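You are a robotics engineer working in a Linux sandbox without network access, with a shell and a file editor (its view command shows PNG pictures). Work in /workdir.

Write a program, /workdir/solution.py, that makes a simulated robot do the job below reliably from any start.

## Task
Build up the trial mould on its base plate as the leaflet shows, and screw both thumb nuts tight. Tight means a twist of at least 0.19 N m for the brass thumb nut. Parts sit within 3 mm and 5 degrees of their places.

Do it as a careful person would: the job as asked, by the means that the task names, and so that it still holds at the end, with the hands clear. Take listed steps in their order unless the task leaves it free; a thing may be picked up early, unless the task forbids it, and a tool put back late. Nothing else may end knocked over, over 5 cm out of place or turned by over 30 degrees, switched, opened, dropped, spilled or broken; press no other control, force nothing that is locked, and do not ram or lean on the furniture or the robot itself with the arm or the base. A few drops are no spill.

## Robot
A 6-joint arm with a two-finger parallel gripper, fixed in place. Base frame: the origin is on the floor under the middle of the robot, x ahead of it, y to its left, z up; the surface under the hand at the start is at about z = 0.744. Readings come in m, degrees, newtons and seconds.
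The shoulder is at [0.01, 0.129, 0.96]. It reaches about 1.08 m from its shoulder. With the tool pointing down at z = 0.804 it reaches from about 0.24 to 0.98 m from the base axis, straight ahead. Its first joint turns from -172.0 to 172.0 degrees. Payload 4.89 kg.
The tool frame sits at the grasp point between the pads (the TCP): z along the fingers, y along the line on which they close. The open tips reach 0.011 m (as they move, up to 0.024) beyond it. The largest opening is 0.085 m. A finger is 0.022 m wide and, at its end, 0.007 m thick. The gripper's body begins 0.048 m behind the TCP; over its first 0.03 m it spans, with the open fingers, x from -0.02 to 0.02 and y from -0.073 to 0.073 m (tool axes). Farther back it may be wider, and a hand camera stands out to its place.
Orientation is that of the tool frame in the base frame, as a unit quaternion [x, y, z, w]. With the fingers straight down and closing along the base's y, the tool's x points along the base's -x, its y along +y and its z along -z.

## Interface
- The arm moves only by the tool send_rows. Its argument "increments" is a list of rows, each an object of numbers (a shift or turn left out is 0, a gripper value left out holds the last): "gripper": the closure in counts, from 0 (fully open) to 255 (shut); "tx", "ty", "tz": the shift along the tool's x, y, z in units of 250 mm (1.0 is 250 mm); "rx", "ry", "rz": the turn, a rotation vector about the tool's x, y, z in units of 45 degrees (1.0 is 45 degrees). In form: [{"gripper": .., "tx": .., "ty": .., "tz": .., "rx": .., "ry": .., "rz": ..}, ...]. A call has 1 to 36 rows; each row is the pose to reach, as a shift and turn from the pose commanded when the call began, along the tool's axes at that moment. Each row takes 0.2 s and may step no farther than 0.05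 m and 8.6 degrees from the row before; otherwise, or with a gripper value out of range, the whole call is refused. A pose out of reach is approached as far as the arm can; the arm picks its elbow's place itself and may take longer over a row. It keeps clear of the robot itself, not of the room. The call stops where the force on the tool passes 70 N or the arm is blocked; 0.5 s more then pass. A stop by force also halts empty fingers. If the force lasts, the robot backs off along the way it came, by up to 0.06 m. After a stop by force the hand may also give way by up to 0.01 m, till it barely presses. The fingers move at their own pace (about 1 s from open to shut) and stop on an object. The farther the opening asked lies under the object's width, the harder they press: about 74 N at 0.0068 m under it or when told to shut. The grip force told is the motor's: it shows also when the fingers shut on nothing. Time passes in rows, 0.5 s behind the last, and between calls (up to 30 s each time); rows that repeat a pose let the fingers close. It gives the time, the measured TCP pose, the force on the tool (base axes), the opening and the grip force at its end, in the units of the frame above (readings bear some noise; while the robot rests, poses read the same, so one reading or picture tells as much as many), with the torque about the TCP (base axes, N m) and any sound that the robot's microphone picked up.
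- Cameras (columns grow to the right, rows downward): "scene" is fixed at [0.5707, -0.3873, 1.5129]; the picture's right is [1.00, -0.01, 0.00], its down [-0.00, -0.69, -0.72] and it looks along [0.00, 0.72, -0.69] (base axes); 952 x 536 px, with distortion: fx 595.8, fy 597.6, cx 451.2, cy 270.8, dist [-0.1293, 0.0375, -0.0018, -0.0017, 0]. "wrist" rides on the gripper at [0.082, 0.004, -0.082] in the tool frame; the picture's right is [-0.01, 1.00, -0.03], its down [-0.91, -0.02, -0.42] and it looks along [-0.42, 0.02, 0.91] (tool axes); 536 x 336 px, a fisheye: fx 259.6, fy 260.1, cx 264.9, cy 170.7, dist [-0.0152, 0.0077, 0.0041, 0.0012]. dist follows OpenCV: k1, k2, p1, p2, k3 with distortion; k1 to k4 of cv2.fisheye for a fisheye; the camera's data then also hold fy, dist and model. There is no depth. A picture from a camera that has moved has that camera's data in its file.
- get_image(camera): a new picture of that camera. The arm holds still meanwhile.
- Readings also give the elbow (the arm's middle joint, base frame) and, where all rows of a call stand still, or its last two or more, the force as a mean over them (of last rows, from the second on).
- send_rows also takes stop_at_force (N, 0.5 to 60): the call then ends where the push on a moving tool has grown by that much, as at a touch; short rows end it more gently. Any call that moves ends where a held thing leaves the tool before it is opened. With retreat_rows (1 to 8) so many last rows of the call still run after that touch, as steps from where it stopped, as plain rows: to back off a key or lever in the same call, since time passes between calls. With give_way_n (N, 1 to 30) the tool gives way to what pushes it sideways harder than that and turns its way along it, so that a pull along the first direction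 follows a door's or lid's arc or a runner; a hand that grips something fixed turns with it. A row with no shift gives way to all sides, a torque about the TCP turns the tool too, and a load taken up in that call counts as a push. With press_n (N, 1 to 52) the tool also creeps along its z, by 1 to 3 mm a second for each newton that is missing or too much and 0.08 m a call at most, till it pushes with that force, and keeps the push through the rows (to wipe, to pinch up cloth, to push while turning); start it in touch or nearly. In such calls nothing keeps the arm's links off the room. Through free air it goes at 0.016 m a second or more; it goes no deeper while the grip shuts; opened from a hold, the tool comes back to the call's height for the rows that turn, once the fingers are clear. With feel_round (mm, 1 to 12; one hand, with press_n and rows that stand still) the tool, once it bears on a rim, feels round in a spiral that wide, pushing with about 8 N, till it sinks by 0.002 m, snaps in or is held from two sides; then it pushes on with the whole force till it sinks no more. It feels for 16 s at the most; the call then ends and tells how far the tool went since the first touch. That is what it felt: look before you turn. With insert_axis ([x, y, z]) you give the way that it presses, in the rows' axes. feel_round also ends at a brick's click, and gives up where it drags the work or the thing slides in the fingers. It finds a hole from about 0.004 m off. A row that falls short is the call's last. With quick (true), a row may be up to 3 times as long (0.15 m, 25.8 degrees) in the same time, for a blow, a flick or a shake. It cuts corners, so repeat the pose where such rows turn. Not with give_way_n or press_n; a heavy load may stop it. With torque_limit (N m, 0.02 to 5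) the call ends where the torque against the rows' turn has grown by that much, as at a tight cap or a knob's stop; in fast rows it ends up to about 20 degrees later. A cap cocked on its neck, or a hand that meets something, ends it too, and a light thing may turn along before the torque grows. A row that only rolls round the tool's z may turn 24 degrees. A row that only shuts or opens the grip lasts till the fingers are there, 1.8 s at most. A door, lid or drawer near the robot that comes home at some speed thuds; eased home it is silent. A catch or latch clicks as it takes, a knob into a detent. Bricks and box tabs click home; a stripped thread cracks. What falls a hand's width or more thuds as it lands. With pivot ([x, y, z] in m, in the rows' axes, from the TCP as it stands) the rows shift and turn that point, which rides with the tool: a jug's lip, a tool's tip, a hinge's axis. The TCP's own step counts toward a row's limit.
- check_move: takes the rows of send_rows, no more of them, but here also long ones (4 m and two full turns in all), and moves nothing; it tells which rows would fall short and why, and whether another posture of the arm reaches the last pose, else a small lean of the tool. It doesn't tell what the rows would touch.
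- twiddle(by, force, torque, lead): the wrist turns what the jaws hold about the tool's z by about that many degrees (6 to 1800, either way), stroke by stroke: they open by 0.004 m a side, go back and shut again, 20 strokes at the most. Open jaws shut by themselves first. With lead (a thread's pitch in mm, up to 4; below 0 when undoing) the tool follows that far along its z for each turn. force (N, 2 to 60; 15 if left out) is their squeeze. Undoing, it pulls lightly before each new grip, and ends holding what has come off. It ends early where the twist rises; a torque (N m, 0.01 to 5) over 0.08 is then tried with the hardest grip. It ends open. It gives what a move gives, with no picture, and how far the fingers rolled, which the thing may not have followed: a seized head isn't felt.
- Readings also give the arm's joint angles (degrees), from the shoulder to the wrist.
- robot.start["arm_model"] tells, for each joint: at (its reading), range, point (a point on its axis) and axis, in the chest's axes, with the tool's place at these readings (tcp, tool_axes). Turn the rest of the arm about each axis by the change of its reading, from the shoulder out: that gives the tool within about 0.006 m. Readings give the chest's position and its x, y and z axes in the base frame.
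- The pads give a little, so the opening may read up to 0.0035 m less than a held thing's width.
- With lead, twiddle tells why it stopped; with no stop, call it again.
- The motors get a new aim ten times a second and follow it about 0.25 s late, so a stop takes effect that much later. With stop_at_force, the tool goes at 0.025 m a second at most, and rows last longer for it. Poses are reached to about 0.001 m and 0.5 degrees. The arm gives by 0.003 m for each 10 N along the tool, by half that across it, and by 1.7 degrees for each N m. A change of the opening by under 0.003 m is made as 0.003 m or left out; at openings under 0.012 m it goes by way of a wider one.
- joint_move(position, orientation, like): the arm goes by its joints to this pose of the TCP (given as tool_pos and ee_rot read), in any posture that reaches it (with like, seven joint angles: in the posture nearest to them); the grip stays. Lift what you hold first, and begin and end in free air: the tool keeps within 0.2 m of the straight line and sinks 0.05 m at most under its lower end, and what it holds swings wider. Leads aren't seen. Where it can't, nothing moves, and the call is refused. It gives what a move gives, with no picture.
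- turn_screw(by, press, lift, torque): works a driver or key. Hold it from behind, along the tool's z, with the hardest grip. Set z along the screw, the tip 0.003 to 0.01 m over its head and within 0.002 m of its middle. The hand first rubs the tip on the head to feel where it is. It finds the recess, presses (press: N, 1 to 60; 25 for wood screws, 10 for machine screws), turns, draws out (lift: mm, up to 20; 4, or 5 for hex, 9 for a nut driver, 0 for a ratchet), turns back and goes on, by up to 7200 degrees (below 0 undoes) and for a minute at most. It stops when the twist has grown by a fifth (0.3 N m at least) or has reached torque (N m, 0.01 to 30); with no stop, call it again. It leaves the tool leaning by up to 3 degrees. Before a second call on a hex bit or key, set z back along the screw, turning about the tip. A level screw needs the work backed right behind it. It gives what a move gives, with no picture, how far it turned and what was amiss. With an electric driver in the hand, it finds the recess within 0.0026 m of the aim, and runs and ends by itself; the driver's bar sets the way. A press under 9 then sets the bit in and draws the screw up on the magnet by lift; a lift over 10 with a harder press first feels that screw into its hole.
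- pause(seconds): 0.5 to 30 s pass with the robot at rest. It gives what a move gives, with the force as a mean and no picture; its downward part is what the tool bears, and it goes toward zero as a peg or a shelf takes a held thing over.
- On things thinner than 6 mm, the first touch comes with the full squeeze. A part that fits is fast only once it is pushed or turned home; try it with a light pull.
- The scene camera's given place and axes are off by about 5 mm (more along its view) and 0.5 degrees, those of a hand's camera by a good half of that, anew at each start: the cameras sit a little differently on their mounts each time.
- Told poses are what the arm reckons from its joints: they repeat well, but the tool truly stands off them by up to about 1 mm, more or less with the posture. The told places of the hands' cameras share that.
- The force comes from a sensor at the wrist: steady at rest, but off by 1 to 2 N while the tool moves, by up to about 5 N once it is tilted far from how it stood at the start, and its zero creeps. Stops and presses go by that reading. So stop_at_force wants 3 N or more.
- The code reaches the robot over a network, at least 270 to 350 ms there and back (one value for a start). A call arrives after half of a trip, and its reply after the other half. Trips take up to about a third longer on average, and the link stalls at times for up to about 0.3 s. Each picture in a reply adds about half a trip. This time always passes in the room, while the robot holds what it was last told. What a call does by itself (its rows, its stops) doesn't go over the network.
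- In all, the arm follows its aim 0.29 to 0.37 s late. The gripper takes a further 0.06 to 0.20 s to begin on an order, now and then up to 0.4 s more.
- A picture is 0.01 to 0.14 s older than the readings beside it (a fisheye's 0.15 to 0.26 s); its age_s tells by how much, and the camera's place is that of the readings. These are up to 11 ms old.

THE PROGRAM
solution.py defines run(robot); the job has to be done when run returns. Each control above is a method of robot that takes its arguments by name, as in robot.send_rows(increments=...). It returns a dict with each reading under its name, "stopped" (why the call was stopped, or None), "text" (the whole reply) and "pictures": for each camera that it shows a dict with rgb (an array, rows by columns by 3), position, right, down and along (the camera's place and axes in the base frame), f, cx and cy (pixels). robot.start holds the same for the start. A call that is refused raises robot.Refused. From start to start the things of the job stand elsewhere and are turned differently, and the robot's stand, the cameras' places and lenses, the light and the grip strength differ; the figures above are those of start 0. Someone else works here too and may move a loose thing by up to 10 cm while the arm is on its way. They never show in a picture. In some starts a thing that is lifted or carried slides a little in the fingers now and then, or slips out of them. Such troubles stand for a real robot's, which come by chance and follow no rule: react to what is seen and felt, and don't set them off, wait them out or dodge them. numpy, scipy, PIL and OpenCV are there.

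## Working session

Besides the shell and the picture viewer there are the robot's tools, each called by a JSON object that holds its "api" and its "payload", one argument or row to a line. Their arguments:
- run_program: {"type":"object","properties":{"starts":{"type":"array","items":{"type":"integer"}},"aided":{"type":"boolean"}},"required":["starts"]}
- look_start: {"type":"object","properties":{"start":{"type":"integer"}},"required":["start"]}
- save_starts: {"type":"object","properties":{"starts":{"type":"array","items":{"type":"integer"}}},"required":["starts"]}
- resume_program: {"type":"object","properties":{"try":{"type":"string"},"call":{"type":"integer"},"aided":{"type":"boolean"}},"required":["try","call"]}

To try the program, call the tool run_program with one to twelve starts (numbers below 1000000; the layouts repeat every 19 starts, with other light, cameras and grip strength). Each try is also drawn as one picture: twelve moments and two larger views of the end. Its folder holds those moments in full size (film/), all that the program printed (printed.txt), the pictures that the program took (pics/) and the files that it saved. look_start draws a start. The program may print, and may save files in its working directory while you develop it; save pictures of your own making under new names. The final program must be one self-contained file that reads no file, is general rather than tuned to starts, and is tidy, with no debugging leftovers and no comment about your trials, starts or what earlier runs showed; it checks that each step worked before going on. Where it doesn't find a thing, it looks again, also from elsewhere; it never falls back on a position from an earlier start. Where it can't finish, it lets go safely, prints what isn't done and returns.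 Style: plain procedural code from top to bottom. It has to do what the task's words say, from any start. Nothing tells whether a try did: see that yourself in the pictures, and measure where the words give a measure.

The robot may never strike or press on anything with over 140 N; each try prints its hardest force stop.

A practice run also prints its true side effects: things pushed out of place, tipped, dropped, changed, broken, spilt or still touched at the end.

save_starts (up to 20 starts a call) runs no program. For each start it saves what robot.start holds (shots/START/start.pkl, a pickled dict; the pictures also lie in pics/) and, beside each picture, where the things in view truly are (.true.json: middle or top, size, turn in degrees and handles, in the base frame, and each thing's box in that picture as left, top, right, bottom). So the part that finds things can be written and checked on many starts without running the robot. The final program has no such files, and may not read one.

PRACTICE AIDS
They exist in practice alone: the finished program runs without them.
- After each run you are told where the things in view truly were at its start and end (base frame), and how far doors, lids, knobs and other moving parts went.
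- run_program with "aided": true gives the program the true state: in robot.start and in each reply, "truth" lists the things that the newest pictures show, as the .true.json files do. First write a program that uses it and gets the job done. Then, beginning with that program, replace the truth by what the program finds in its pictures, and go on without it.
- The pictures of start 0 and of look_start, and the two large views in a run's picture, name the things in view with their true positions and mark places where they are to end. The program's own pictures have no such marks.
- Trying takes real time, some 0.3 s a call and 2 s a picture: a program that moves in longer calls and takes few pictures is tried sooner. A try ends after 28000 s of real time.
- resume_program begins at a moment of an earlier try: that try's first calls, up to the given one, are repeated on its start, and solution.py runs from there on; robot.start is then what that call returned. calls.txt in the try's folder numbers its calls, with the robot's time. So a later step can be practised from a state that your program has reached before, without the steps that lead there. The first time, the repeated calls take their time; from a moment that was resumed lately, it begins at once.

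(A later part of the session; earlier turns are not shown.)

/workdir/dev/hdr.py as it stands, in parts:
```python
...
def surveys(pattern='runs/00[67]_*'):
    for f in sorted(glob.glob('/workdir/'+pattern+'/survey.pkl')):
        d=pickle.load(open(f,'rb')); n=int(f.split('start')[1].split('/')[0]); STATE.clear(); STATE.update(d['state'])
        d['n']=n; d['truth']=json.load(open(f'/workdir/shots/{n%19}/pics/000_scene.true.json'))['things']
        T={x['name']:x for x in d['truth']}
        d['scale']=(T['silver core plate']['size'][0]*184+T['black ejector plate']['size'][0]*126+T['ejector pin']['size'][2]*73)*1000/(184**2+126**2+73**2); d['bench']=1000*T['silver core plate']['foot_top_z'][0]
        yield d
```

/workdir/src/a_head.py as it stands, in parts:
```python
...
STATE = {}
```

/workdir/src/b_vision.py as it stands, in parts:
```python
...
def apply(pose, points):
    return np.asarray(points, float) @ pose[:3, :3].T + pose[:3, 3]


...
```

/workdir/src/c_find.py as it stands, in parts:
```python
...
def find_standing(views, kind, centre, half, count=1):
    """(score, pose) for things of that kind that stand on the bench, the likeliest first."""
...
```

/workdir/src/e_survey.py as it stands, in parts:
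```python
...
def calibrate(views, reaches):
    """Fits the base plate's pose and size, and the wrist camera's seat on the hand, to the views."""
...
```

```bash
cd /workdir && cat src/c_find.py src/d_motion.py src/e_survey.py
```

```text
# ---------------------------------------------------------------- finding things

def shape_of(kind, scale=None):
    scale = scale or STATE["scale"]
    return {name: scale * np.array(items, float) for name, items in SHAPES[kind].items()}


def height_of(kind):
    shape = shape_of(kind)
    return max(item[5] for name in ("boxes", "cones") for item in shape.get(name, []))


def rises(value, low, high):
    return np.clip((value - low) / (high - low), 0, 1)


def bench_colour(view):
    """The commonest blue or green in the picture, which is that of the bench's top."""
    if "bench" not in view:
        rgb = cv2.blur(view["rgb"], (3, 3))[::3, ::3].reshape(-1, 3).astype(np.float32) + 4
        cool = rgb[(rgb[:, 1:].max(1) > 1.3 * rgb[:, 0]) & (rgb[:, 2] > 1.04 * rgb[:, 0]) & (rgb.max(1) > 60)]
        view["bench"] = np.median(cool if len(cool) > 50 else rgb, axis=0)
    return view["bench"]


def colour_map(view, colour):
    """How well each pixel has that colour, from 0 to 1."""
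    if ("colour", colour) not in view:
        rgb, bench = cv2.GaussianBlur(view["rgb"].astype(np.float32), (0, 0), 0.7) + 4, bench_colour(view)
        r, g, b = rgb[..., 0], rgb[..., 1], rgb[..., 2]
        light = rgb.sum(2) / bench.sum()
        redder, bluer = np.log(r / g * bench[1] / bench[0]), np.log(b / g * bench[1] / bench[2])
        pale = rises(rgb.min(2) / rgb.max(2), 0.5, 0.65) * rises(redder, 0.1, 0.25)
        if colour == "bench":
            match = rises(np.hypot(0.6 * redder, bluer), 0.17, 0.09) * rises(light, 0.3, 0.45) * rises(light, 1.9, 1.6)
        elif colour == "grey":
            match = pale * rises(light, 0.4, 0.6)
        elif colour == "white":
            match = pale * rises(light, 1.0, 1.3)
        elif colour == "dark":
            match = pale * rises(light, 1.5, 1.1)
        elif colour == "black":
            match = rises(rgb.max(2) / bench.max(), 0.65, 0.4)
        elif colour == "red":
            match = rises(r / np.maximum(g, b), 1.4, 1.9)
        elif colour == "warm":
            match = rises(np.minimum(r, 1.3 * g) / b, 1.05, 1.35) * rises(r / g, 0.75, 0.9) * rises(light, 0.4, 0.6)
        else:
            match = rises(bluer, 0.08, 0.2) * rises(b / r, 1.3, 1.6)
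        view["colour", colour] = match.astype(np.float32)
    return view["colour", colour]


def plane_grid(centre, half, pitch, z):
    steps = np.arange(-round(half / pitch), round(half / pitch) + 1) * pitch
    x, y = np.meshgrid(centre[0] + steps, centre[1] + steps)
    return np.dstack([x, y, np.full_like(x, z)])


def clear_of_fingers(view):
    """1 where the picture shows the room, 0 where it shows the fingers or nothing."""
    if "clear" not in view:
        clear = np.zeros(view["rgb"].shape[:2], np.float32)
        clear[2:-2, 2:-2] = 1
        if view["opening"] is not None:
            for x, y, half_x, half_y, low, high in finger_shape(view["opening"], 2.0)["boxes"]:
                corners = [(x + a * half_x, y + b * half_y, z) for a in (-1, 0, 1) for b in (-1, 0, 1)
                           for z in np.linspace(low, high, 12)]
                pixels = project(view, apply(tool_pose(view), corners))
                pixels = pixels[norm(pixels - view["c"], axis=1) < 1.5 * view["f"][0]]
                if len(pixels):
                    cv2.fillConvexPoly(clear, cv2.convexHull(np.round(pixels).astype(np.int32)), 0)
        view["clear"] = clear
    return view["clear"]


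def plane_evidence(views, grid, pitch, colour):
    """Edge directions (as doubled angles) and colour on a level plane, as means over the views."""
    directions, tint, total = np.zeros(grid.shape[:2] + (2,), np.float32), 0.0, 0.0
    for view in views:
        pixels = project(view, grid)
        way = camera_pose(view)[:3, 3] - grid
        sharpness = view["f"][0] * way[..., 2] / (way ** 2).sum(2)
        weight = cv2.erode(sample(clear_of_fingers(view), pixels), np.ones((3, 3)))
        weight = (weight * np.minimum(sharpness, 1.2) ** 2).astype(np.float32)
        flat = cv2.GaussianBlur(sample(smooth_image(view), pixels), (0, 0), 0.6)
        dx, dy = (cv2.Sobel(flat, cv2.CV_32F, *order, scale=0.125) for order in ((1, 0), (0, 1)))
        xx, yy, xy = (dx * dx).sum(2), (dy * dy).sum(2), (dx * dy).sum(2)
        level = 0.7 * (xx + yy) + 0.3 * cv2.dilate(xx + yy, np.ones((3, 3))) + (2.5 * pitch) ** 2
        directions += np.dstack([xx - yy, 2 * xy]) * (weight / level)[..., None]
        tint = tint + weight * sample(colour_map(view, colour), pixels)
        total = total + weight
    total = np.maximum(total, 0.05)
    return directions / total[..., None], tint / total


def top_template(shape, yaw, pitch):
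    """The edge directions of a shape's top face, as a picture that weighs outline and holes alike."""
    if "boxes" in shape:
        half_x, half_y = shape["boxes"][0][2:4]
        u, v = np.arange(-half_x + 1, half_x), np.arange(-half_y + 1, half_y)
        rim = np.concatenate([u + 1j * half_y, u - 1j * half_y, half_x + 1j * v, -half_x + 1j * v])
        groups = [(rim, np.where(np.arange(len(rim)) < 2 * len(u), 1j, 1))]
    else:
        ring = np.exp(2j * np.pi * np.arange(64) / 64)
        groups = [(shape["cones"][0][3] * ring, ring)]
    ring = np.exp(2j * np.pi * np.arange(24) / 24)
    spots = shape["holes"] if "holes" in shape else shape["cones"][-len(BOLTS):]
    groups.append((np.concatenate([s[0] + 1j * s[1] + s[3] * ring for s in spots]), np.tile(ring, len(spots))))
    turn = np.exp(1j * np.radians(yaw))
    half = int(np.abs(groups[0][0]).max() / pitch) + 3
    template = np.zeros((2 * half + 1, 2 * half + 1), complex)
    for points, normals in groups:
        cells = points * turn / pitch + half * (1 + 1j)
        np.add.at(template, (np.rint(cells.imag).astype(int), np.rint(cells.real).astype(int)),
                  (normals * turn) ** 2 * 0.5 / len(points))
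    return np.dstack([template.real, template.imag]).astype(np.float32)


def ring_mean(image, inner, outer, pitch):
    radius = norm(plane_grid((0, 0), outer + pitch, pitch, 0), axis=2)
    kernel = ((radius >= inner) & (radius <= outer)).astype(np.float32)
    return cv2.filter2D(image.astype(np.float32), -1, kernel / kernel.sum())


def peaks(score, count, apart):
    tops = np.argwhere((score == ndimage.maximum_filter(score, apart)) & (score > 0.08))
    return [tuple(top) for top in sorted(tops, key=lambda top: -score[tuple(top)])[:count]]


def flat_top_guesses(views, kind, centre, half, floor, count, scale=None):
    """(score, pose) for the likeliest places of a part with a flat top, by matching its top face."""
    shape = shape_of(kind, scale)
    body = (shape["boxes"] if "boxes" in shape else shape["cones"])[0]
    pitch = 1.6 if body[2] < 75 else 2.5 if half < WORK_HALF else 3.5
    grid = plane_grid(centre, half + max(body[2:4]), pitch, floor + body[5])
    directions, tint = plane_evidence(views, grid, pitch, COLOURS[kind])
    if "boxes" in shape:
        yaws = np.linspace(0, 180, int(np.clip(2.4 * max(body[2:4]) / pitch, 30, 90)), endpoint=False)
        tint = ring_mean(tint, 0, 0.8 * min(body[2:4]), pitch)
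    else:
        yaws, tint = [0], ring_mean(tint, 0.55 * body[3], 0.9 * body[3], pitch)
    best, best_yaw = np.zeros(grid.shape[:2]), np.zeros(grid.shape[:2])
    for yaw in yaws:
        template = top_template(shape, yaw, pitch)
        score = np.pad(cv2.matchTemplate(directions, template, cv2.TM_CCORR), len(template) // 2)
        best_yaw[score > best] = yaw
        best = np.maximum(best, score)
    best *= rises(tint, 0.1, 0.6)
    return [(best[top], frame([*grid[top][:2], floor], rot("z", best_yaw[top]))) for top in peaks(best, count, 9)]


def leader_pin_guesses(views, centre, half, floor, count):
    """(score, pose) for the likeliest places of a slim, black, upright pin."""
    pitch, layers = 1.6, []
    for z in STATE["scale"] * np.array([6, 15, 25, 35]):
        grid = plane_grid(centre, half, pitch, floor + z)
        black = plane_evidence(views, grid, pitch, "black")[1]
        layers.append(ring_mean(black, 0, 3.5, pitch) - ring_mean(black, 12, 17, pitch))
    score = (np.mean(layers, 0) + np.min(layers, 0)) / 2
    return [(score[top], frame([*grid[top][:2], floor])) for top in peaks(score, count, 13)]


def standing_spread(kind, height=0.0):
    return [4, 4, height, 0, 0, 3 if "boxes" in SHAPES[kind] else 0]


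def find_standing(views, kind, centre, half, count=1):
    """(score, pose) for things of that kind that stand on the bench, the likeliest first."""
    if kind == "leader pin":
        guesses = leader_pin_guesses(views, centre, half, STATE["bench"], count + 4)
    else:
        guesses = flat_top_guesses(views, kind, centre, half, STATE["bench"], count + 4)
    found = []
    for score, guess in guesses:
        near = sorted(views, key=lambda view: norm(view["told"][:3, 3] - guess[:3, 3]) / view["f"][0])[:4]
        pose, agreed = fit_pose(near, shape_of(kind), guess, standing_spread(kind), (3, 2, 2))
        found.append((float(np.sqrt(score * agreed)), pose))
    return sorted(found, key=lambda item: -item[0])


def fit_base_roughly(views, centre, half, rises_by=(0,)):
    """(score, pose, scale) of the likeliest base plate, over the sizes and heights that it may have."""
    best = (0.0, None, 1.0)
    for scale in np.arange(0.88, 1.15, 0.04):
        for rise in rises_by:
            top = STATE["bench"] + rise + scale * BASE_HEIGHT
            for score, pose in flat_top_guesses(views, "base", centre, half, top, 1, scale):
                best = max(best, (score, pose, scale), key=lambda found: found[0])
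    return best


# ---------------------------------------------------------------- the arm

def measure_arm(start):
    """Link lengths from the arm's model."""
    model = start["arm_model"]
    points, tcp = 1000 * np.array(model["point"]), 1000 * np.array(model["tcp"])
    side, along = np.array(model["axis"][1]), np.array(model["axis"][6])
    return {"shoulder": points[0] + 1000 * np.array(start["chest position"]),
            "upper": norm(np.cross(points[3] - points[1], side)), "fore": norm(np.cross(points[4] - points[3], side)),
            "aside": (points[5] - points[0]) @ side, "wrist": norm(np.cross(points[6] - points[5], along)),
            "hand": (tcp - points[5]) @ along}


def arm_posture(pose):
    """Where the arm's joints stand for a tool pose; spare is the reach that is left, roll the last joint's angle."""
    arm = STATE["arm"]
    hand = pose[:3, 3] - arm["hand"] * pose[:3, 2]
    x, y, _ = hand - arm["shoulder"]
    heading = np.arctan2(y, x) - np.arcsin(min(1.0, arm["aside"] / np.hypot(x, y)))
    side = np.array([-np.sin(heading), np.cos(heading), 0])
    out = np.cross(pose[:3, 2], side)
    out /= norm(out)
    middle = hand - arm["wrist"] * out
    wrist = middle - arm["aside"] * side
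    span = norm(wrist - arm["shoulder"])
    way = (wrist - arm["shoulder"]) / span
    ahead = min((span ** 2 + arm["upper"] ** 2 - arm["fore"] ** 2) / (2 * span), arm["upper"])
    return {"hand": hand, "middle": middle, "wrist": wrist, "side": side, "out": out, "heading": np.degrees(heading),
            "elbow": arm["shoulder"] + ahead * way + np.sqrt(arm["upper"] ** 2 - ahead ** 2) * np.cross(way, side),
            "spare": arm["upper"] + arm["fore"] - span,
            "roll": np.degrees(np.arctan2(pose[:3, 1] @ out, pose[:3, 1] @ side))}


def reachable(pose, spare=REACH_SPARE):
    posture = arm_posture(pose)
    return posture["spare"] >= spare and abs(posture["roll"]) <= ROLL_LIMIT


def within_reach(pose):
    """The pose, drawn toward the robot as far as the arm needs it."""
    pose = pose.copy()
    for _ in range(20):
        missing = REACH_SPARE - arm_posture(pose)["spare"]
        if missing < 0.5:
            break
        way = (pose[:3, 3] - STATE["arm"]["shoulder"])[:2]
        pose[:2, 3] -= missing * way / norm(way)
    return pose


def heading_to(position):
    return arm_posture(frame([position[0], position[1], 0], DOWN))["heading"]


def pointing(yaw, pitch=0.0, lean=0.0):
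    """Tool axes with the camera looking toward yaw. pitch turns its view downward; lean tips the closing line."""
    return rot("z", yaw) @ rot("x", lean) @ rot("y", pitch) @ DOWN


def angles_of(pose):
    """Yaw (counted on from the arm's heading, so that it never winds past the last joint's end), pitch and lean."""
    yaw, lean, pitch = Rotation.from_matrix(pose[:3, :3] @ DOWN).as_euler("ZXY", degrees=True)
    posture = arm_posture(pose)
    expected = posture["heading"] - posture["roll"]
    return np.array([expected + wrap(yaw - expected), pitch, lean])


def shifted(pose, shift):
    return frame(pose[:3, 3] + shift, pose[:3, :3])


def at_height(pose, z):
    return shifted(pose, [0, 0, z - pose[2, 3]])


def poses_between(start, end, step=45.0):
    first, last = angles_of(start), angles_of(end)
    turn = abs(last[0] - first[0]) + norm(last[1:] - first[1:])
    count = int(max(1, np.ceil(norm(end[:3, 3] - start[:3, 3]) / step), np.ceil(turn / 8.0)))
    return [frame(start[:3, 3] + t * (end[:3, 3] - start[:3, 3]), pointing(*(first + t * (last - first))))
            for t in np.arange(1, count + 1) / count]


# ---------------------------------------------------------------- moving

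def note(reply):
    STATE["reply"] = reply
    STATE["pose"] = frame(1000 * np.array(reply["tool_pos"]), Rotation.from_quat(reply["ee_rot"]).as_matrix())
    STATE["opening"] = 1000 * reply["width"]
    STATE["force"] = np.array(reply["ft_force"])
    return reply


def counts_for(opening):
    return float(np.interp(opening, [0, 8.5, 11.3, 18.2, 25.3, 35.0, 55.2, 75.2, 85], [255, 229, 220, 200, 180, 150, 90, 30, 0]))


def send(poses, opening=None, **options):
    """Goes through the poses, a row for each. True if nothing stopped the arm and no row fell short."""
    for first in range(0, len(poses), 36):
        batch, rows, before = poses[first:first + 36], [], STATE["aim"]
        for pose in batch:
            step = inv(before) @ pose
            values = [*step[:3, 3] / 250, *Rotation.from_matrix(step[:3, :3]).as_rotvec(degrees=True) / 45]
            rows.append({name: float(value) for name, value in zip(("tx", "ty", "tz", "rx", "ry", "rz"), values)})
            if opening is not None:
                rows[-1]["gripper"] = counts_for(opening)
        reply = note(STATE["robot"].send_rows(increments=rows, **options))
        if reply["stopped"] or "out of reach" in reply["text"]:
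            STATE["aim"] = STATE["pose"]
            return False
        STATE["aim"] = STATE["pose"] if "press_n" in options or "give_way_n" in options else batch[-1]
    return True


def move(pose, opening=None, step=45.0, **options):
    return send(poses_between(STATE["aim"], pose, step), opening, **options)


def rest(seconds=0.5):
    return note(STATE["robot"].pause(seconds=seconds))


def set_opening(opening):
    send([STATE["aim"]], opening)


def look():
    """A picture of the wrist camera with the arm at rest."""
    rest()
    view = make_view(STATE["robot"].get_image(camera="wrist")["pictures"]["wrist"], STATE["opening"])
    STATE["mounts"].append(inv(STATE["pose"]) @ view["told"])
    mounts = np.array(STATE["mounts"])
    STATE["mount"] = frame(mounts[:, :3, 3].mean(0), Rotation.from_matrix(mounts[:, :3, :3]).mean().as_matrix())
    return view


def look_from_scene():
    return make_view(STATE["robot"].get_image(camera="scene")["pictures"]["scene"])


def begin(robot):
    STATE.clear()
    STATE.update(robot=robot, arm=measure_arm(robot.start), camera_fix=np.eye(4), mounts=[], bench=BENCH_ABOUT, scale=1.0)
    note(robot.start)
    STATE["aim"] = STATE["pose"]
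    STATE["mount"] = inv(STATE["pose"]) @ make_view(robot.start["pictures"]["wrist"])["told"]


# ---------------------------------------------------------------- surveying the bench

def fly_high(position, axes):
    """Puts the camera over a place, on a way that stays above all that may stand on the bench."""
    height = STATE["bench"] + SAFE_HEIGHT
    tcp = np.array([position[0], position[1], 0]) - axes @ STATE["mount"][:3, 3]
    if STATE["aim"][2, 3] < height - 5:
        move(within_reach(at_height(STATE["aim"], height)))
    goal = within_reach(at_height(frame(tcp, axes), height))
    send([within_reach(pose) for pose in poses_between(STATE["aim"], goal, 40.0)], OPEN)


def facing_robot(base):
    """The base plate is the same after half a turn; take the frame whose y points away from the robot."""
    away = base[:2, 1] @ (base[:2, 3] - STATE["arm"]["shoulder"][:2]) > 0
    return base if away else base @ frame([0, 0, 0], rot("z", 180))


def spot_base():
    """The base plate's rough pose, from the scene camera and, failing that, from the wrist at several places."""
    best = fit_base_roughly([make_view(STATE["robot"].start["pictures"]["scene"])], WORK_MIDDLE, WORK_HALF)
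    for bearing in (0, 40, 80, -40, -80):
        if best[0] > 0.55:
            break
        place = STATE["arm"]["shoulder"] + rot("z", bearing) @ [450, 0, 0]
        fly_high(place, pointing(bearing))
        for view in (look(), look_from_scene()):
            best = max(best, fit_base_roughly([view], WORK_MIDDLE, WORK_HALF), key=lambda found: found[0])
    return facing_robot(best[1]) if best[0] > 0.4 else None


def survey_views(base, shift=0.0):
    """Pictures of the bench from a row along its front and a row along its back."""
    views = []
    for y, places, turn, pitch in ((-240, (420, 180, -60, -300), 0, 10), (130, (-300, -60, 180, 420), 160, 25)):
        for x in places:
            place = apply(base, [x + shift, y + shift / 2, 0])
            fly_high(place, pointing(heading_to(place) + turn, pitch))
            views.append(look())
    return views


def viewing_pose(target, distance, axes):
    """The tool pose at which the camera looks straight at the target."""
    camera = STATE["mount"]
    return frame(target - axes @ (camera[:3, 3] + distance * camera[:3, 2]), axes)


def calibrate(views, reaches):
    """Fits the base plate's pose and size, and the wrist camera's seat on the hand, to the views."""
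    base, scale, values = STATE["base"], STATE["scale"], np.zeros(13)
    values[6:9] = STATE["camera_fix"][:3, 3]
    values[9:12] = Rotation.from_matrix(STATE["camera_fix"][:3, :3]).as_rotvec()
    spread = np.array([10, 10, 15, 0.002, 0.002, 0.05, 2, 2, 4, 0.005, 0.005, 0.005, 0.05])

    def unpack(v):
        return frame(base[:3, 3] + v[:3], rotvec(v[3:6]) @ rot("z", yaw_of(base))), frame(v[6:9], rotvec(v[9:12]))

    def errors(v):
        pose, fix = unpack(v)
        return np.concatenate([edge_errors(m, inv(m["view"]["told"] @ fix) @ pose, (scale + v[12]) / STATE["scale"])
                               for m in matches])

    for reach in reaches:
        matches = [m for m in (match_edges(view, shape_of("base"), STATE["base"], reach) for view in views) if m]
        if not matches:
            return 0.0
        values = solve(errors, np.concatenate([m["weights"] * m["strength"] for m in matches]), values, spread, 0.4 * reach)
        STATE["base"], STATE["camera_fix"] = unpack(values)
        STATE["scale"] = scale + values[12]
    STATE["bench"] = STATE["base"][2, 3] - STATE["scale"] * BASE_HEIGHT
    return agreement(matches)
```

```bash
cd /workdir && cat dev/build.sh dev/hdr.py dev/show.py dev/p4.py
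```

```text
#!/bin/bash
cd /workdir; cat src/*.py "$@" > solution.py; python3 -m py_compile solution.py && date
import sys, pickle, json, time
sys.path.insert(0,'/workdir/dev')
import cv2, numpy as np
from numpy.linalg import inv, norm
from scipy.spatial.transform import Rotation
from show import montage
np.set_printoptions(precision=2,suppress=True,linewidth=200)
import glob
for _f in sorted(glob.glob('/workdir/src/*.py')): exec(compile(open(_f).read(),_f,'exec'))
STATE['camera_fix']=np.eye(4)
def overlay(view, items, sc=4, pad=12):
    px=[visible_outline(view,s,p)[2] for s,p in items]; px=np.concatenate(px)
    if not len(px): return np.zeros((10,10,3),np.uint8)
    x0,y0=np.maximum(px.min(0).astype(int)-pad,0); x1,y1=px.max(0).astype(int)+pad
    im=cv2.resize(view['rgb'][y0:y1,x0:x1],None,fx=sc,fy=sc,interpolation=cv2.INTER_CUBIC)
    im=(255*(im/255.)**.75).astype(np.uint8)
    for p in px: cv2.circle(im,tuple(np.round(((p-[x0,y0]+.5)*sc-.5)*8).astype(int)),6,(255,0,255),-1,cv2.LINE_AA,3)
    return im
def surveys(pattern='runs/00[67]_*'):
    for f in sorted(glob.glob('/workdir/'+pattern+'/survey.pkl')):
        d=pickle.load(open(f,'rb')); n=int(f.split('start')[1].split('/')[0]); STATE.clear(); STATE.update(d['state'])
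        d['n']=n; d['truth']=json.load(open(f'/workdir/shots/{n%19}/pics/000_scene.true.json'))['things']
        T={x['name']:x for x in d['truth']}
        d['scale']=(T['silver core plate']['size'][0]*184+T['black ejector plate']['size'][0]*126+T['ejector pin']['size'][2]*73)*1000/(184**2+126**2+73**2); d['bench']=1000*T['silver core plate']['foot_top_z'][0]
        yield d
import cv2, numpy as np, pickle, sys
def montage(ims, cols, out, sc=1.0, labels=None):
    ims=[cv2.resize(np.ascontiguousarray(i),None,fx=sc,fy=sc,interpolation=cv2.INTER_CUBIC if sc>1 else cv2.INTER_AREA) for i in ims]
    ims=[np.dstack([i]*3) if i.ndim==2 else i for i in ims]
    h=max(i.shape[0] for i in ims); w=max(i.shape[1] for i in ims)
    rows=(len(ims)+cols-1)//cols
    M=np.zeros((rows*h,cols*w,3),np.uint8)
    for k,i in enumerate(ims):
        M[k//cols*h:k//cols*h+i.shape[0],k%cols*w:k%cols*w+i.shape[1]]=np.clip(i,0,255)
        if labels: cv2.putText(M,str(labels[k]),(k%cols*w+3,k//cols*h+14),0,.45,(255,255,0),1)
    cv2.imwrite(out,M[...,::-1])
import pickle
def raw(v): return {k: v[k] for k in ('rgb','told','f','c','dist','fisheye','opening')}
def run(robot):
    np.set_printoptions(precision=2, suppress=True, linewidth=200)
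    begin(robot)
    base = spot_base()
    views = survey_views(base)
    near = sorted(views, key=lambda v: norm(v['told'][:3,3]-base[:3,3]))[:4]
    sc, b, s = fit_base_roughly(near, base[:2,3], 40, (-15,-7.5,0,7.5,15))
    STATE['base'], STATE['scale'] = facing_robot(b), s
    a1 = calibrate(views, (4,3,2,2,2))
    close = []
    B = STATE['base'][:3,3] + [0,0,25]; h = heading_to(B)
    for turn, pitch, lean in [(160,20,0),(110,0,15),(55,25,0),(0,-20,0),(0,10,20),(-55,0,-20),(-110,20,0),(-160,0,0)]:
        pose = viewing_pose(B, 240, pointing(h+turn, pitch, lean))
        pose = within_reach(at_height(pose, max(pose[2,3], STATE['bench']+165)))
        move(pose); close.append(look())
    a2 = calibrate(close, (4,3,2,2,2))
    R = pointing(yaw_of(STATE['base']))
    move(frame(B+[0,0,130], R), 30); close.append(look())
    move(frame(B+[0,0,6], R)); close.append(look())
    move(frame(B+[0,0,-12], R), step=.7, stop_at_force=4); rest()
    touch = STATE['pose'][2,3]-tip_reach(STATE['opening'])
    move(frame(B+[0,0,130], R))
    print('%.2f %.2f %.2f'%(sc,a1,a2), STATE['scale'], STATE['bench'], touch-STATE['base'][2,3], STATE['camera_fix'][:3,3])
    pickle.dump(dict(views=[raw(v) for v in views], close=[raw(v) for v in close], touch=touch, state={k:v for k,v in STATE.items() if k not in('robot','reply')}), open('survey.pkl','wb'))
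```

View /workdir/start0/pics/000_scene.png

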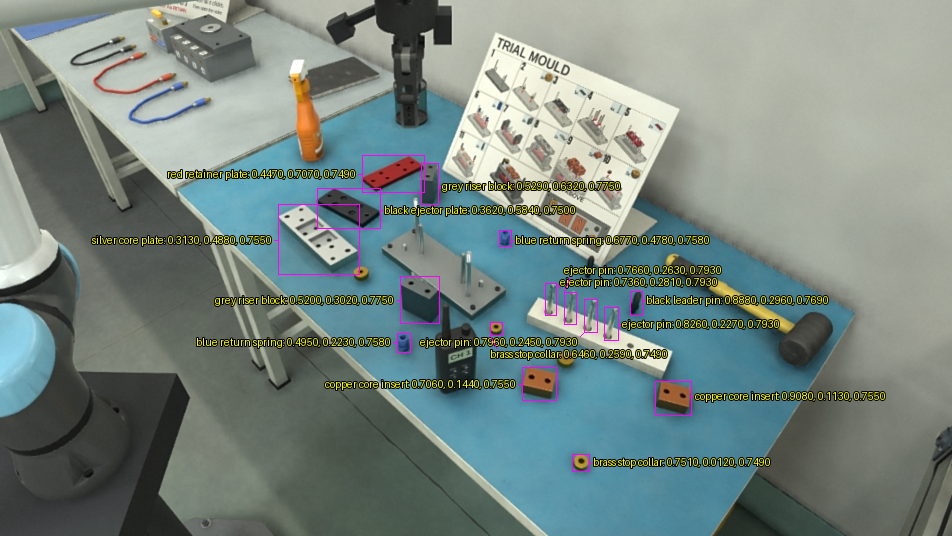

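{"api": "run_program", "payload": {
  "starts": [12,13,15,16,17,18]
}}

```text
start 12: the program ran to its end; ended at 107 s after 57 calls; force stops 0; side effects: none; picture: runs/008_start12/film.png
truly, at the start (base frame, m): black ejector plate middle [0.453, 0.78, 0.746], turned -51.0 degrees; red retainer plate middle [0.576, 0.824, 0.745], turned -84.0 degrees; silver core plate middle [0.273, 0.739, 0.75], turned 113.0 degrees; ejector pin middle [0.769, 0.499, 0.786], turned 108.0 degrees; ejector pin middle [0.793, 0.478, 0.786], turned 140.0 degrees; ejector pin middle [0.818, 0.457, 0.786], turned -51.0 degrees; ejector pin middle [0.843, 0.437, 0.786], turned 126.0 degrees; brass stop collar middle [0.506, 0.465, 0.745], turned 71.0 degrees; blue return spring middle [0.697, 0.716, 0.753], turned 66.0 degrees; grey riser block middle [0.711, 0.45, 0.769], turned 18.0 degrees; copper core insert middle [0.833, 0.363, 0.751], turned 60.0 degrees; black leader pin middle [0.643, 0.65, 0.763], turned -177.0 degrees; brass stop collar middle [0.516, 0.5, 0.745], turned 110.0 degrees; blue return spring middle [0.649, 0.244, 0.753], turned -162.0 degrees; grey riser block middle [0.426, 0.52, 0.769], turned -57.0 degrees; copper core insert middle [1.005, 0.39, 0.751], turned 105.0 degrees
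truly, at the end (base frame, m): black ejector plate middle [0.453, 0.78, 0.746], turned -51.0 degrees; red retainer plate middle [0.576, 0.824, 0.745], turned -84.0 degrees; silver core plate middle [0.273, 0.739, 0.75], turned 113.0 degrees; ejector pin middle [0.769, 0.499, 0.786], turned 108.0 degrees; ejector pin middle [0.793, 0.478, 0.786], turned 140.0 degrees; ejector pin middle [0.818, 0.457, 0.786], turned -51.0 degrees; ejector pin middle [0.843, 0.437, 0.786], turned 126.0 degrees; brass stop collar middle [0.506, 0.465, 0.745], turned 71.0 degrees; blue return spring middle [0.697, 0.716, 0.753], turned 66.0 degrees; grey riser block middle [0.711, 0.45, 0.769], turned 18.0 degrees; copper core insert middle [0.833, 0.363, 0.751], turned 60.0 degrees; black leader pin middle [0.643, 0.65, 0.763], turned -177.0 degrees; brass stop collar middle [0.516, 0.5, 0.745], turned 110.0 degrees; grey riser block middle [0.426, 0.52, 0.769], turned -57.0 degrees; copper core insert middle [1.005, 0.39, 0.751], turned 105.0 degrees; black leader pin middle [0.747, 0.348, 0.763], turned 72.0 degrees
0.62 0.64 0.68 0.9480504087695777 742.1801601498881 0.3132013656270374 [-0.82 -0.19  1.  ]

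start 13: the program ran to its end; ended at 212 s after 77 calls; force stops 0; side effects: none; picture: runs/008_start13/film.png
truly, at the start (base frame, m): black ejector plate middle [0.676, 0.639, 0.744], turned -87.0 degrees; red retainer plate middle [0.498, 0.673, 0.743], turned -32.0 degrees; silver core plate middle [0.377, 0.518, 0.748], turned 99.0 degrees; ejector pin middle [0.735, 0.333, 0.783], turned 141.0 degrees; ejector pin middle [0.759, 0.312, 0.783], turned 155.0 degrees; ejector pin middle [0.783, 0.291, 0.783], turned -122.0 degrees; ejector pin middle [0.807, 0.27, 0.783], turned -138.0 degrees; brass stop collar middle [0.927, 0.311, 0.743], turned -66.0 degrees; blue return spring middle [0.853, 0.158, 0.75], turned -52.0 degrees; grey riser block middle [0.77, 0.534, 0.766], turned 108.0 degrees; copper core insert middle [0.569, 0.367, 0.748], turned 67.0 degrees; black leader pin middle [0.734, 0.486, 0.761], turned -147.0 degrees; brass stop collar middle [0.66, 0.513, 0.743], turned -85.0 degrees; blue return spring middle [0.978, 0.189, 0.75], turned -59.0 degrees; grey riser block middle [0.658, 0.246, 0.766], turned 92.0 degrees; copper core insert middle [0.732, 0.226, 0.748], turned -57.0 degrees
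truly, at the end (base frame, m): black ejector plate middle [0.676, 0.639, 0.744], turned -87.0 degrees; red retainer plate middle [0.498, 0.673, 0.743], turned -32.0 degrees; silver core plate middle [0.377, 0.518, 0.748], turned 99.0 degrees; ejector pin middle [0.735, 0.333, 0.783], turned 141.0 degrees; ejector pin middle [0.759, 0.312, 0.783], turned 155.0 degrees; ejector pin middle [0.783, 0.291, 0.783], turned -122.0 degrees; ejector pin middle [0.807, 0.27, 0.783], turned -138.0 degrees; brass stop collar middle [0.927, 0.311, 0.743], turned -66.0 degrees; blue return spring middle [0.853, 0.158, 0.75], turned -52.0 degrees; grey riser block middle [0.77, 0.534, 0.766], turned 108.0 degrees; copper core insert middle [0.569, 0.367, 0.748], turned 67.0 degrees; black leader pin middle [0.734, 0.486, 0.761], turned -147.0 degrees; brass stop collar middle [0.66, 0.513, 0.743], turned -85.0 degrees; blue return spring middle [0.978, 0.189, 0.75], turned -59.0 degrees; grey riser block middle [0.658, 0.246, 0.766], turned 92.0 degrees; black leader pin middle [0.614, 0.191, 0.761], turned 24.0 degrees
0.47 0.69 0.72 0.9492277889316426 739.7081649721317 0.7887123115407348 [-2.94  0.24 -1.77]

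start 15: the program ran to its end; ended at 201 s after 78 calls; force stops 0; side effects: none; picture: runs/008_start15/film.png
truly, at the start (base frame, m): black ejector plate middle [0.379, 0.826, 0.742], turned -131.0 degrees; red retainer plate middle [0.309, 0.66, 0.741], turned 163.0 degrees; silver core plate middle [0.238, 0.577, 0.746], turned -40.0 degrees; ejector pin middle [0.635, 0.482, 0.781], turned 24.0 degrees; ejector pin middle [0.666, 0.472, 0.781], turned -94.0 degrees; ejector pin middle [0.696, 0.462, 0.781], turned -31.0 degrees; ejector pin middle [0.727, 0.452, 0.781], turned -61.0 degrees; brass stop collar middle [0.563, 0.594, 0.741], turned -20.0 degrees; blue return spring middle [0.622, 0.561, 0.748], turned -118.0 degrees; grey riser block middle [0.653, 0.679, 0.764], turned 116.0 degrees; copper core insert middle [0.553, 0.29, 0.746], turned -98.0 degrees; black leader pin middle [0.684, 0.405, 0.759], turned -49.0 degrees; brass stop collar middle [0.479, 0.478, 0.741], turned -154.0 degrees; blue return spring middle [0.956, 0.474, 0.748], turned 21.0 degrees; grey riser block middle [0.499, 0.716, 0.764], turned 4.0 degrees; copper core insert middle [0.739, 0.548, 0.746], turned 69.0 degrees
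truly, at the end (base frame, m): black ejector plate middle [0.379, 0.826, 0.742], turned -131.0 degrees; red retainer plate middle [0.309, 0.66, 0.741], turned 163.0 degrees; silver core plate middle [0.238, 0.577, 0.746], turned -40.0 degrees; ejector pin middle [0.635, 0.482, 0.781], turned 24.0 degrees; ejector pin middle [0.666, 0.472, 0.781], turned -94.0 degrees; ejector pin middle [0.696, 0.462, 0.781], turned -31.0 degrees; ejector pin middle [0.727, 0.452, 0.781], turned -61.0 degrees; brass stop collar middle [0.563, 0.594, 0.741], turned -20.0 degrees; grey riser block middle [0.653, 0.679, 0.764], turned 116.0 degrees; copper core insert middle [0.553, 0.29, 0.746], turned -98.0 degrees; black leader pin middle [0.684, 0.405, 0.759], turned -49.0 degrees; brass stop collar middle [0.479, 0.478, 0.741], turned -154.0 degrees; blue return spring middle [0.956, 0.474, 0.748], turned 21.0 degrees; grey riser block middle [0.499, 0.716, 0.764], turned 4.0 degrees; copper core insert middle [0.739, 0.548, 0.746], turned 69.0 degrees; black leader pin middle [0.827, 0.322, 0.759], turned 123.0 degrees
0.50 0.65 0.68 0.9517886119312318 736.6056955248115 0.8262988256318522 [-1.17  0.46 -1.4 ]

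start 16: the program ran to its end; ended at 208 s after 77 calls; force stops 0; side effects: none; picture: runs/008_start16/film.png
truly, at the start (base frame, m): black ejector plate middle [0.314, 0.688, 0.755], turned 122.0 degrees; red retainer plate middle [0.491, 0.716, 0.754], turned 151.0 degrees; silver core plate middle [0.214, 0.644, 0.759], turned -56.0 degrees; ejector pin middle [0.622, 0.311, 0.797], turned -123.0 degrees; ejector pin middle [0.654, 0.3, 0.797], turned -163.0 degrees; ejector pin middle [0.686, 0.289, 0.797], turned -136.0 degrees; ejector pin middle [0.719, 0.278, 0.797], turned -18.0 degrees; brass stop collar middle [0.521, 0.3, 0.754], turned -173.0 degrees; blue return spring middle [0.664, 0.471, 0.762], turned 163.0 degrees; grey riser block middle [0.276, 0.438, 0.779], turned 80.0 degrees; copper core insert middle [0.626, 0.545, 0.76], turned -83.0 degrees; black leader pin middle [0.706, 0.147, 0.773], turned 132.0 degrees; brass stop collar middle [0.86, 0.296, 0.754], turned 72.0 degrees; blue return spring middle [0.427, 0.395, 0.762], turned 107.0 degrees; grey riser block middle [0.562, 0.24, 0.779], turned 81.0 degrees; copper core insert middle [0.565, 0.164, 0.76], turned -166.0 degrees
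truly, at the end (base frame, m): black ejector plate middle [0.314, 0.688, 0.755], turned 122.0 degrees; red retainer plate middle [0.491, 0.716, 0.754], turned 151.0 degrees; silver core plate middle [0.214, 0.644, 0.759], turned -56.0 degrees; ejector pin middle [0.622, 0.311, 0.797], turned -123.0 degrees; ejector pin middle [0.654, 0.3, 0.797], turned -163.0 degrees; ejector pin middle [0.686, 0.289, 0.797], turned -136.0 degrees; ejector pin middle [0.719, 0.278, 0.797], turned -18.0 degrees; brass stop collar middle [0.521, 0.3, 0.754], turned -173.0 degrees; blue return spring middle [0.664, 0.471, 0.762], turned 163.0 degrees; grey riser block middle [0.276, 0.438, 0.779], turned 80.0 degrees; copper core insert middle [0.626, 0.545, 0.76], turned -83.0 degrees; black leader pin middle [0.706, 0.147, 0.773], turned 132.0 degrees; brass stop collar middle [0.86, 0.296, 0.754], turned 72.0 degrees; blue return spring middle [0.427, 0.395, 0.762], turned 107.0 degrees; grey riser block middle [0.562, 0.24, 0.779], turned 81.0 degrees; copper core insert middle [0.565, 0.164, 0.76], turned -166.0 degrees
0.59 0.67 0.70 0.9962127946003075 751.331752587066 0.43917314098825955 [-0.1   1.91  2.33]

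start 17: the program ran to its end; ended at 102 s after 57 calls; force stops 0; side effects: none; picture: runs/008_start17/film.png
truly, at the start (base frame, m): black ejector plate middle [0.43, 0.722, 0.74], turned 170.0 degrees; red retainer plate middle [0.725, 0.601, 0.739], turned -32.0 degrees; silver core plate middle [0.353, 0.621, 0.744], turned -57.0 degrees; ejector pin middle [0.773, 0.484, 0.78], turned -173.0 degrees; ejector pin middle [0.794, 0.458, 0.78], turned -63.0 degrees; ejector pin middle [0.814, 0.432, 0.78], turned 53.0 degrees; ejector pin middle [0.834, 0.406, 0.78], turned 8.0 degrees; brass stop collar middle [0.767, 0.274, 0.739], turned -135.0 degrees; blue return spring middle [0.98, 0.481, 0.747], turned -98.0 degrees; grey riser block middle [0.559, 0.716, 0.763], turned 153.0 degrees; copper core insert middle [0.593, 0.458, 0.745], turned -55.0 degrees; black leader pin middle [0.741, 0.364, 0.758], turned 141.0 degrees; brass stop collar middle [0.851, 0.157, 0.739], turned -64.0 degrees; blue return spring middle [0.759, 0.143, 0.747], turned 129.0 degrees; grey riser block middle [0.575, 0.343, 0.763], turned -11.0 degrees; copper core insert middle [0.793, 0.217, 0.745], turned 120.0 degrees
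truly, at the end (base frame, m): black ejector plate middle [0.43, 0.722, 0.74], turned 170.0 degrees; red retainer plate middle [0.725, 0.601, 0.739], turned -32.0 degrees; silver core plate middle [0.353, 0.621, 0.744], turned -57.0 degrees; ejector pin middle [0.773, 0.484, 0.78], turned -173.0 degrees; ejector pin middle [0.794, 0.458, 0.78], turned -63.0 degrees; ejector pin middle [0.814, 0.432, 0.78], turned 53.0 degrees; ejector pin middle [0.834, 0.406, 0.78], turned 8.0 degrees; brass stop collar middle [0.767, 0.274, 0.739], turned -135.0 degrees; blue return spring middle [0.98, 0.481, 0.747], turned -98.0 degrees; grey riser block middle [0.559, 0.716, 0.763], turned 153.0 degrees; copper core insert middle [0.593, 0.458, 0.745], turned -55.0 degrees; black leader pin middle [0.741, 0.364, 0.758], turned 141.0 degrees; brass stop collar middle [0.851, 0.157, 0.739], turned -64.0 degrees; blue return spring middle [0.759, 0.143, 0.747], turned 129.0 degrees; grey riser block middle [0.575, 0.343, 0.763], turned -11.0 degrees; copper core insert middle [0.793, 0.217, 0.745], turned 120.0 degrees
0.51 0.67 0.72 0.9691260942172666 733.4095499535264 1.0835586332145795 [0.41 0.83 0.23]

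start 18: the program ran to its end; ended at 101 s after 57 calls; force stops 0; side effects: none; picture: runs/008_start18/film.png
truly, at the start (base frame, m): black ejector plate middle [0.31, 0.839, 0.746], turned -108.0 degrees; red retainer plate middle [0.252, 0.694, 0.745], turned 155.0 degrees; silver core plate middle [0.257, 0.543, 0.75], turned -43.0 degrees; ejector pin middle [0.679, 0.511, 0.787], turned -66.0 degrees; ejector pin middle [0.702, 0.487, 0.787], turned 47.0 degrees; ejector pin middle [0.725, 0.462, 0.787], turned -136.0 degrees; ejector pin middle [0.748, 0.438, 0.787], turned -153.0 degrees; brass stop collar middle [0.704, 0.268, 0.745], turned -112.0 degrees; blue return spring middle [0.553, 0.4, 0.753], turned -105.0 degrees; grey riser block middle [0.523, 0.701, 0.769], turned -120.0 degrees; copper core insert middle [0.439, 0.458, 0.75], turned -149.0 degrees; black leader pin middle [0.578, 0.312, 0.764], turned 153.0 degrees; brass stop collar middle [0.574, 0.245, 0.745], turned -100.0 degrees; blue return spring middle [0.532, 0.292, 0.753], turned -52.0 degrees; grey riser block middle [0.624, 0.599, 0.769], turned 179.0 degrees; copper core insert middle [0.597, 0.443, 0.75], turned 152.0 degrees
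truly, at the end (base frame, m): black ejector plate middle [0.31, 0.839, 0.746], turned -108.0 degrees; red retainer plate middle [0.252, 0.694, 0.745], turned 155.0 degrees; silver core plate middle [0.257, 0.543, 0.75], turned -43.0 degrees; ejector pin middle [0.679, 0.511, 0.787], turned -66.0 degrees; ejector pin middle [0.702, 0.487, 0.787], turned 47.0 degrees; ejector pin middle [0.725, 0.462, 0.787], turned -136.0 degrees; ejector pin middle [0.748, 0.438, 0.787], turned -153.0 degrees; brass stop collar middle [0.704, 0.268, 0.745], turned -112.0 degrees; grey riser block middle [0.523, 0.701, 0.769], turned -120.0 degrees; copper core insert middle [0.439, 0.458, 0.75], turned -149.0 degrees; brass stop collar middle [0.574, 0.245, 0.745], turned -100.0 degrees; grey riser block middle [0.624, 0.599, 0.769], turned 179.0 degrees; copper core insert middle [0.597, 0.443, 0.75], turned 152.0 degrees; black leader pin middle [0.662, 0.418, 0.764], turned 154.0 degrees; brass thumb nut middle [0.709, 0.389, 0.748], turned -59.0 degrees; brass thumb nut middle [0.52, 0.357, 0.748], turned 74.0 degrees
0.65 0.65 0.68 0.9813207055629194 740.7028796402246 0.63378036456686 [0.08 0.82 1.01]
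```

```bash
cd /workdir && sed -i "s#runs/00\[67\]_\*#runs/00[678]_*#" dev/hdr.py && cat > dev/t3.py <<'EOF'
from hdr import *
out={}
for d in surveys():
    t=time.time()
    a=calibrate(d['close']+d['views'],(6,5,4,3,2,2,2,2,2))
    print(d['n'],'%.2f'%a,'scale %.3f %.3f'%(STATE['scale'],d['scale']),'bench %.1f %.1f'%(STATE['bench'],d['bench']),'touch %.2f'%(d['touch']-STATE['base'][2,3]), 'touch-bench/scale %.2f'%((d['touch']-d['bench'])/d['scale']),STATE['camera_fix'][:3,3],'%.1fs'%(time.time()-t))
    d['state']=dict(STATE)
    for v in d['close']+d['views']:
        for k in list(v):
            if k not in ('rgb','told','f','c','dist','fisheye','opening'): del v[k]
    out[d['n']%19]=d
pickle.dump(out,open('/workdir/dev/cal.pkl','wb'))
EOF
cd dev && python3 t3.py
```

```text
14 0.76 scale 1.047 1.044 bench 741.9 741.0 touch 0.32 touch-bench/scale 16.19 [0.78 2.18 5.15] 0.5s
1 0.76 scale 1.008 1.006 bench 731.2 732.0 touch 1.10 touch-bench/scale 15.33 [-2.48  4.23  0.38] 0.5s
11 0.75 scale 1.076 1.074 bench 745.8 745.0 touch 0.44 touch-bench/scale 16.21 [-2.88  2.71  7.05] 0.5s
19 0.69 scale 1.034 1.032 bench 745.1 744.0 touch 0.49 touch-bench/scale 16.61 [ 3.44  1.74 -3.91] 0.5s
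21 0.72 scale 0.988 0.984 bench 750.3 749.0 touch 0.72 touch-bench/scale 17.11 [ 2.35 -2.61  0.86] 0.5s
25 0.78 scale 0.989 0.990 bench 743.4 743.0 touch 0.60 touch-bench/scale 15.98 [-0.43 -1.15  5.21] 0.6s
27 0.73 scale 0.928 0.925 bench 732.9 732.0 touch 0.61 touch-bench/scale 16.67 [2.9  2.46 0.62] 0.6s
29 0.72 scale 1.063 1.060 bench 750.6 750.0 touch 0.45 touch-bench/scale 16.07 [-2.28  0.72 -0.82] 0.5s
3 0.69 scale 1.083 1.081 bench 745.7 745.0 touch 0.35 touch-bench/scale 16.04 [-1.91  0.36  0.64] 0.5s
42 0.72 scale 1.012 1.010 bench 750.7 750.0 touch 0.48 touch-bench/scale 16.15 [-1.63 -1.96  2.91] 0.5s
5 0.76 scale 1.084 1.081 bench 735.3 734.0 touch 0.69 touch-bench/scale 16.85 [-0.93 -1.4   1.77] 0.6s
7 0.68 scale 0.933 0.929 bench 749.0 749.0 touch 1.01 touch-bench/scale 16.16 [ 1.07 -0.21 -2.29] 0.6s
9 0.69 scale 1.020 1.016 bench 736.6 737.0 touch 0.68 touch-bench/scale 15.31 [-1.72  0.77  1.1 ] 0.6s
12 0.66 scale 0.955 0.951 bench 741.7 741.0 touch 0.64 touch-bench/scale 16.53 [-1.33  0.04 -0.74] 0.6s
13 0.70 scale 0.942 0.938 bench 740.2 738.0 touch 0.45 touch-bench/scale 17.84 [-3.08  0.74  0.16] 0.6s
15 0.65 scale 0.950 0.945 bench 736.7 736.0 touch 0.79 touch-bench/scale 16.62 [-1.57  0.17 -1.  ] 0.6s
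16 0.67 scale 1.007 1.006 bench 751.2 749.0 touch 0.45 touch-bench/scale 17.61 [ 0.49  1.61 -0.35] 0.6s
17 0.70 scale 0.968 0.968 bench 733.4 734.0 touch 1.09 touch-bench/scale 15.52 [0.78 1.07 0.56] 0.6s
18 0.66 scale 0.991 0.990 bench 740.5 740.0 touch 0.72 touch-bench/scale 16.22 [-0.56  0.81 -1.55] 0.6s
```

```bash
cd /workdir && cat >> dev/hdr.py <<'EOF'
NAMES={'black ejector plate':'ejector plate','red retainer plate':'retainer plate','silver core plate':'core plate','ejector pin':'ejector pin','brass stop collar':'stop collar','blue return spring':'return spring','grey riser block':'riser block','copper core insert':'core insert','black leader pin':'leader pin','brass thumb nut':'thumb nut'}
def calibrated(which=None):
    D=pickle.load(open('/workdir/dev/cal.pkl','rb'))
    for k in sorted(D):
        if which is None or k in which:
            d=D[k]; STATE.clear(); STATE.update(d['state']); d['k']=k
            yield d
EOF
cat > dev/t4.py <<'EOF'
from hdr import *
which=[int(a) for a in sys.argv[1:]] or None
for d in calibrated(which):
    t=time.time(); c=apply(STATE['base'],[60,0,0])
    print('layout',d['k'])
    for kind,cnt in (('rack',1),('ejector plate',1),('retainer plate',1),('core plate',1),('stop collar',2),('thumb nut',2),('return spring',2),('riser block',2),('core insert',2),('leader pin',2)):
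        t=time.time()
        f=find_standing(d['views'],kind,c,450,cnt)
        T=[np.array(x['middle'])*1000 for x in d['truth'] if NAMES.get(x['name'])==kind]
        s=''
        for sc,p in f[:cnt+2]:
            e=min([norm(p[:2,3]-x[:2]) for x in T]+[999])
            s+=' %.2f%s'%(sc,'(%.0f)'%e if e<8 else '[%d,%d]'%tuple(p[:2,3]))
        print('  %-15s'%kind,s,'%.1fs'%(time.time()-t))
EOF
cd dev && python3 t4.py 0 1 2 3
```

```text
layout 0
  rack             0.56[811,236] 0.42[780,254] 0.42[843,217] 1.1sTraceback (most recent call last):
  File "/workdir/dev/t4.py", line 9, in <module>
    T=[np.array(x['middle'])*1000 for x in d['truth'] if NAMES.get(x['name'])==kind]
                ~^^^^^^^^^^
KeyError: 'middle'
```

```bash
cd /workdir && python3 -c "
import json; t=json.load(open('shots/0/pics/000_scene.true.json')); print(t.keys()); print(t['things'][0]); print(t['things'][4])"
```

```text
dict_keys(['time_s', 'things'])
{'name': 'black ejector plate', 'centre': [0.362, 0.584, 0.75], 'size': [0.13, 0.052, 0.012], 'yaw': -37.0, 'tilt': 0, 'foot_top_z': [0.744, 0.757], 'box': [317, 188, 380, 228]}
{'name': 'ejector pin', 'centre': [0.766, 0.263, 0.793], 'size': [0.013, 0.013, 0.075], 'yaw': 162.0, 'tilt': 0, 'foot_top_z': [0.756, 0.831], 'box': [564, 292, 576, 324]}
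```

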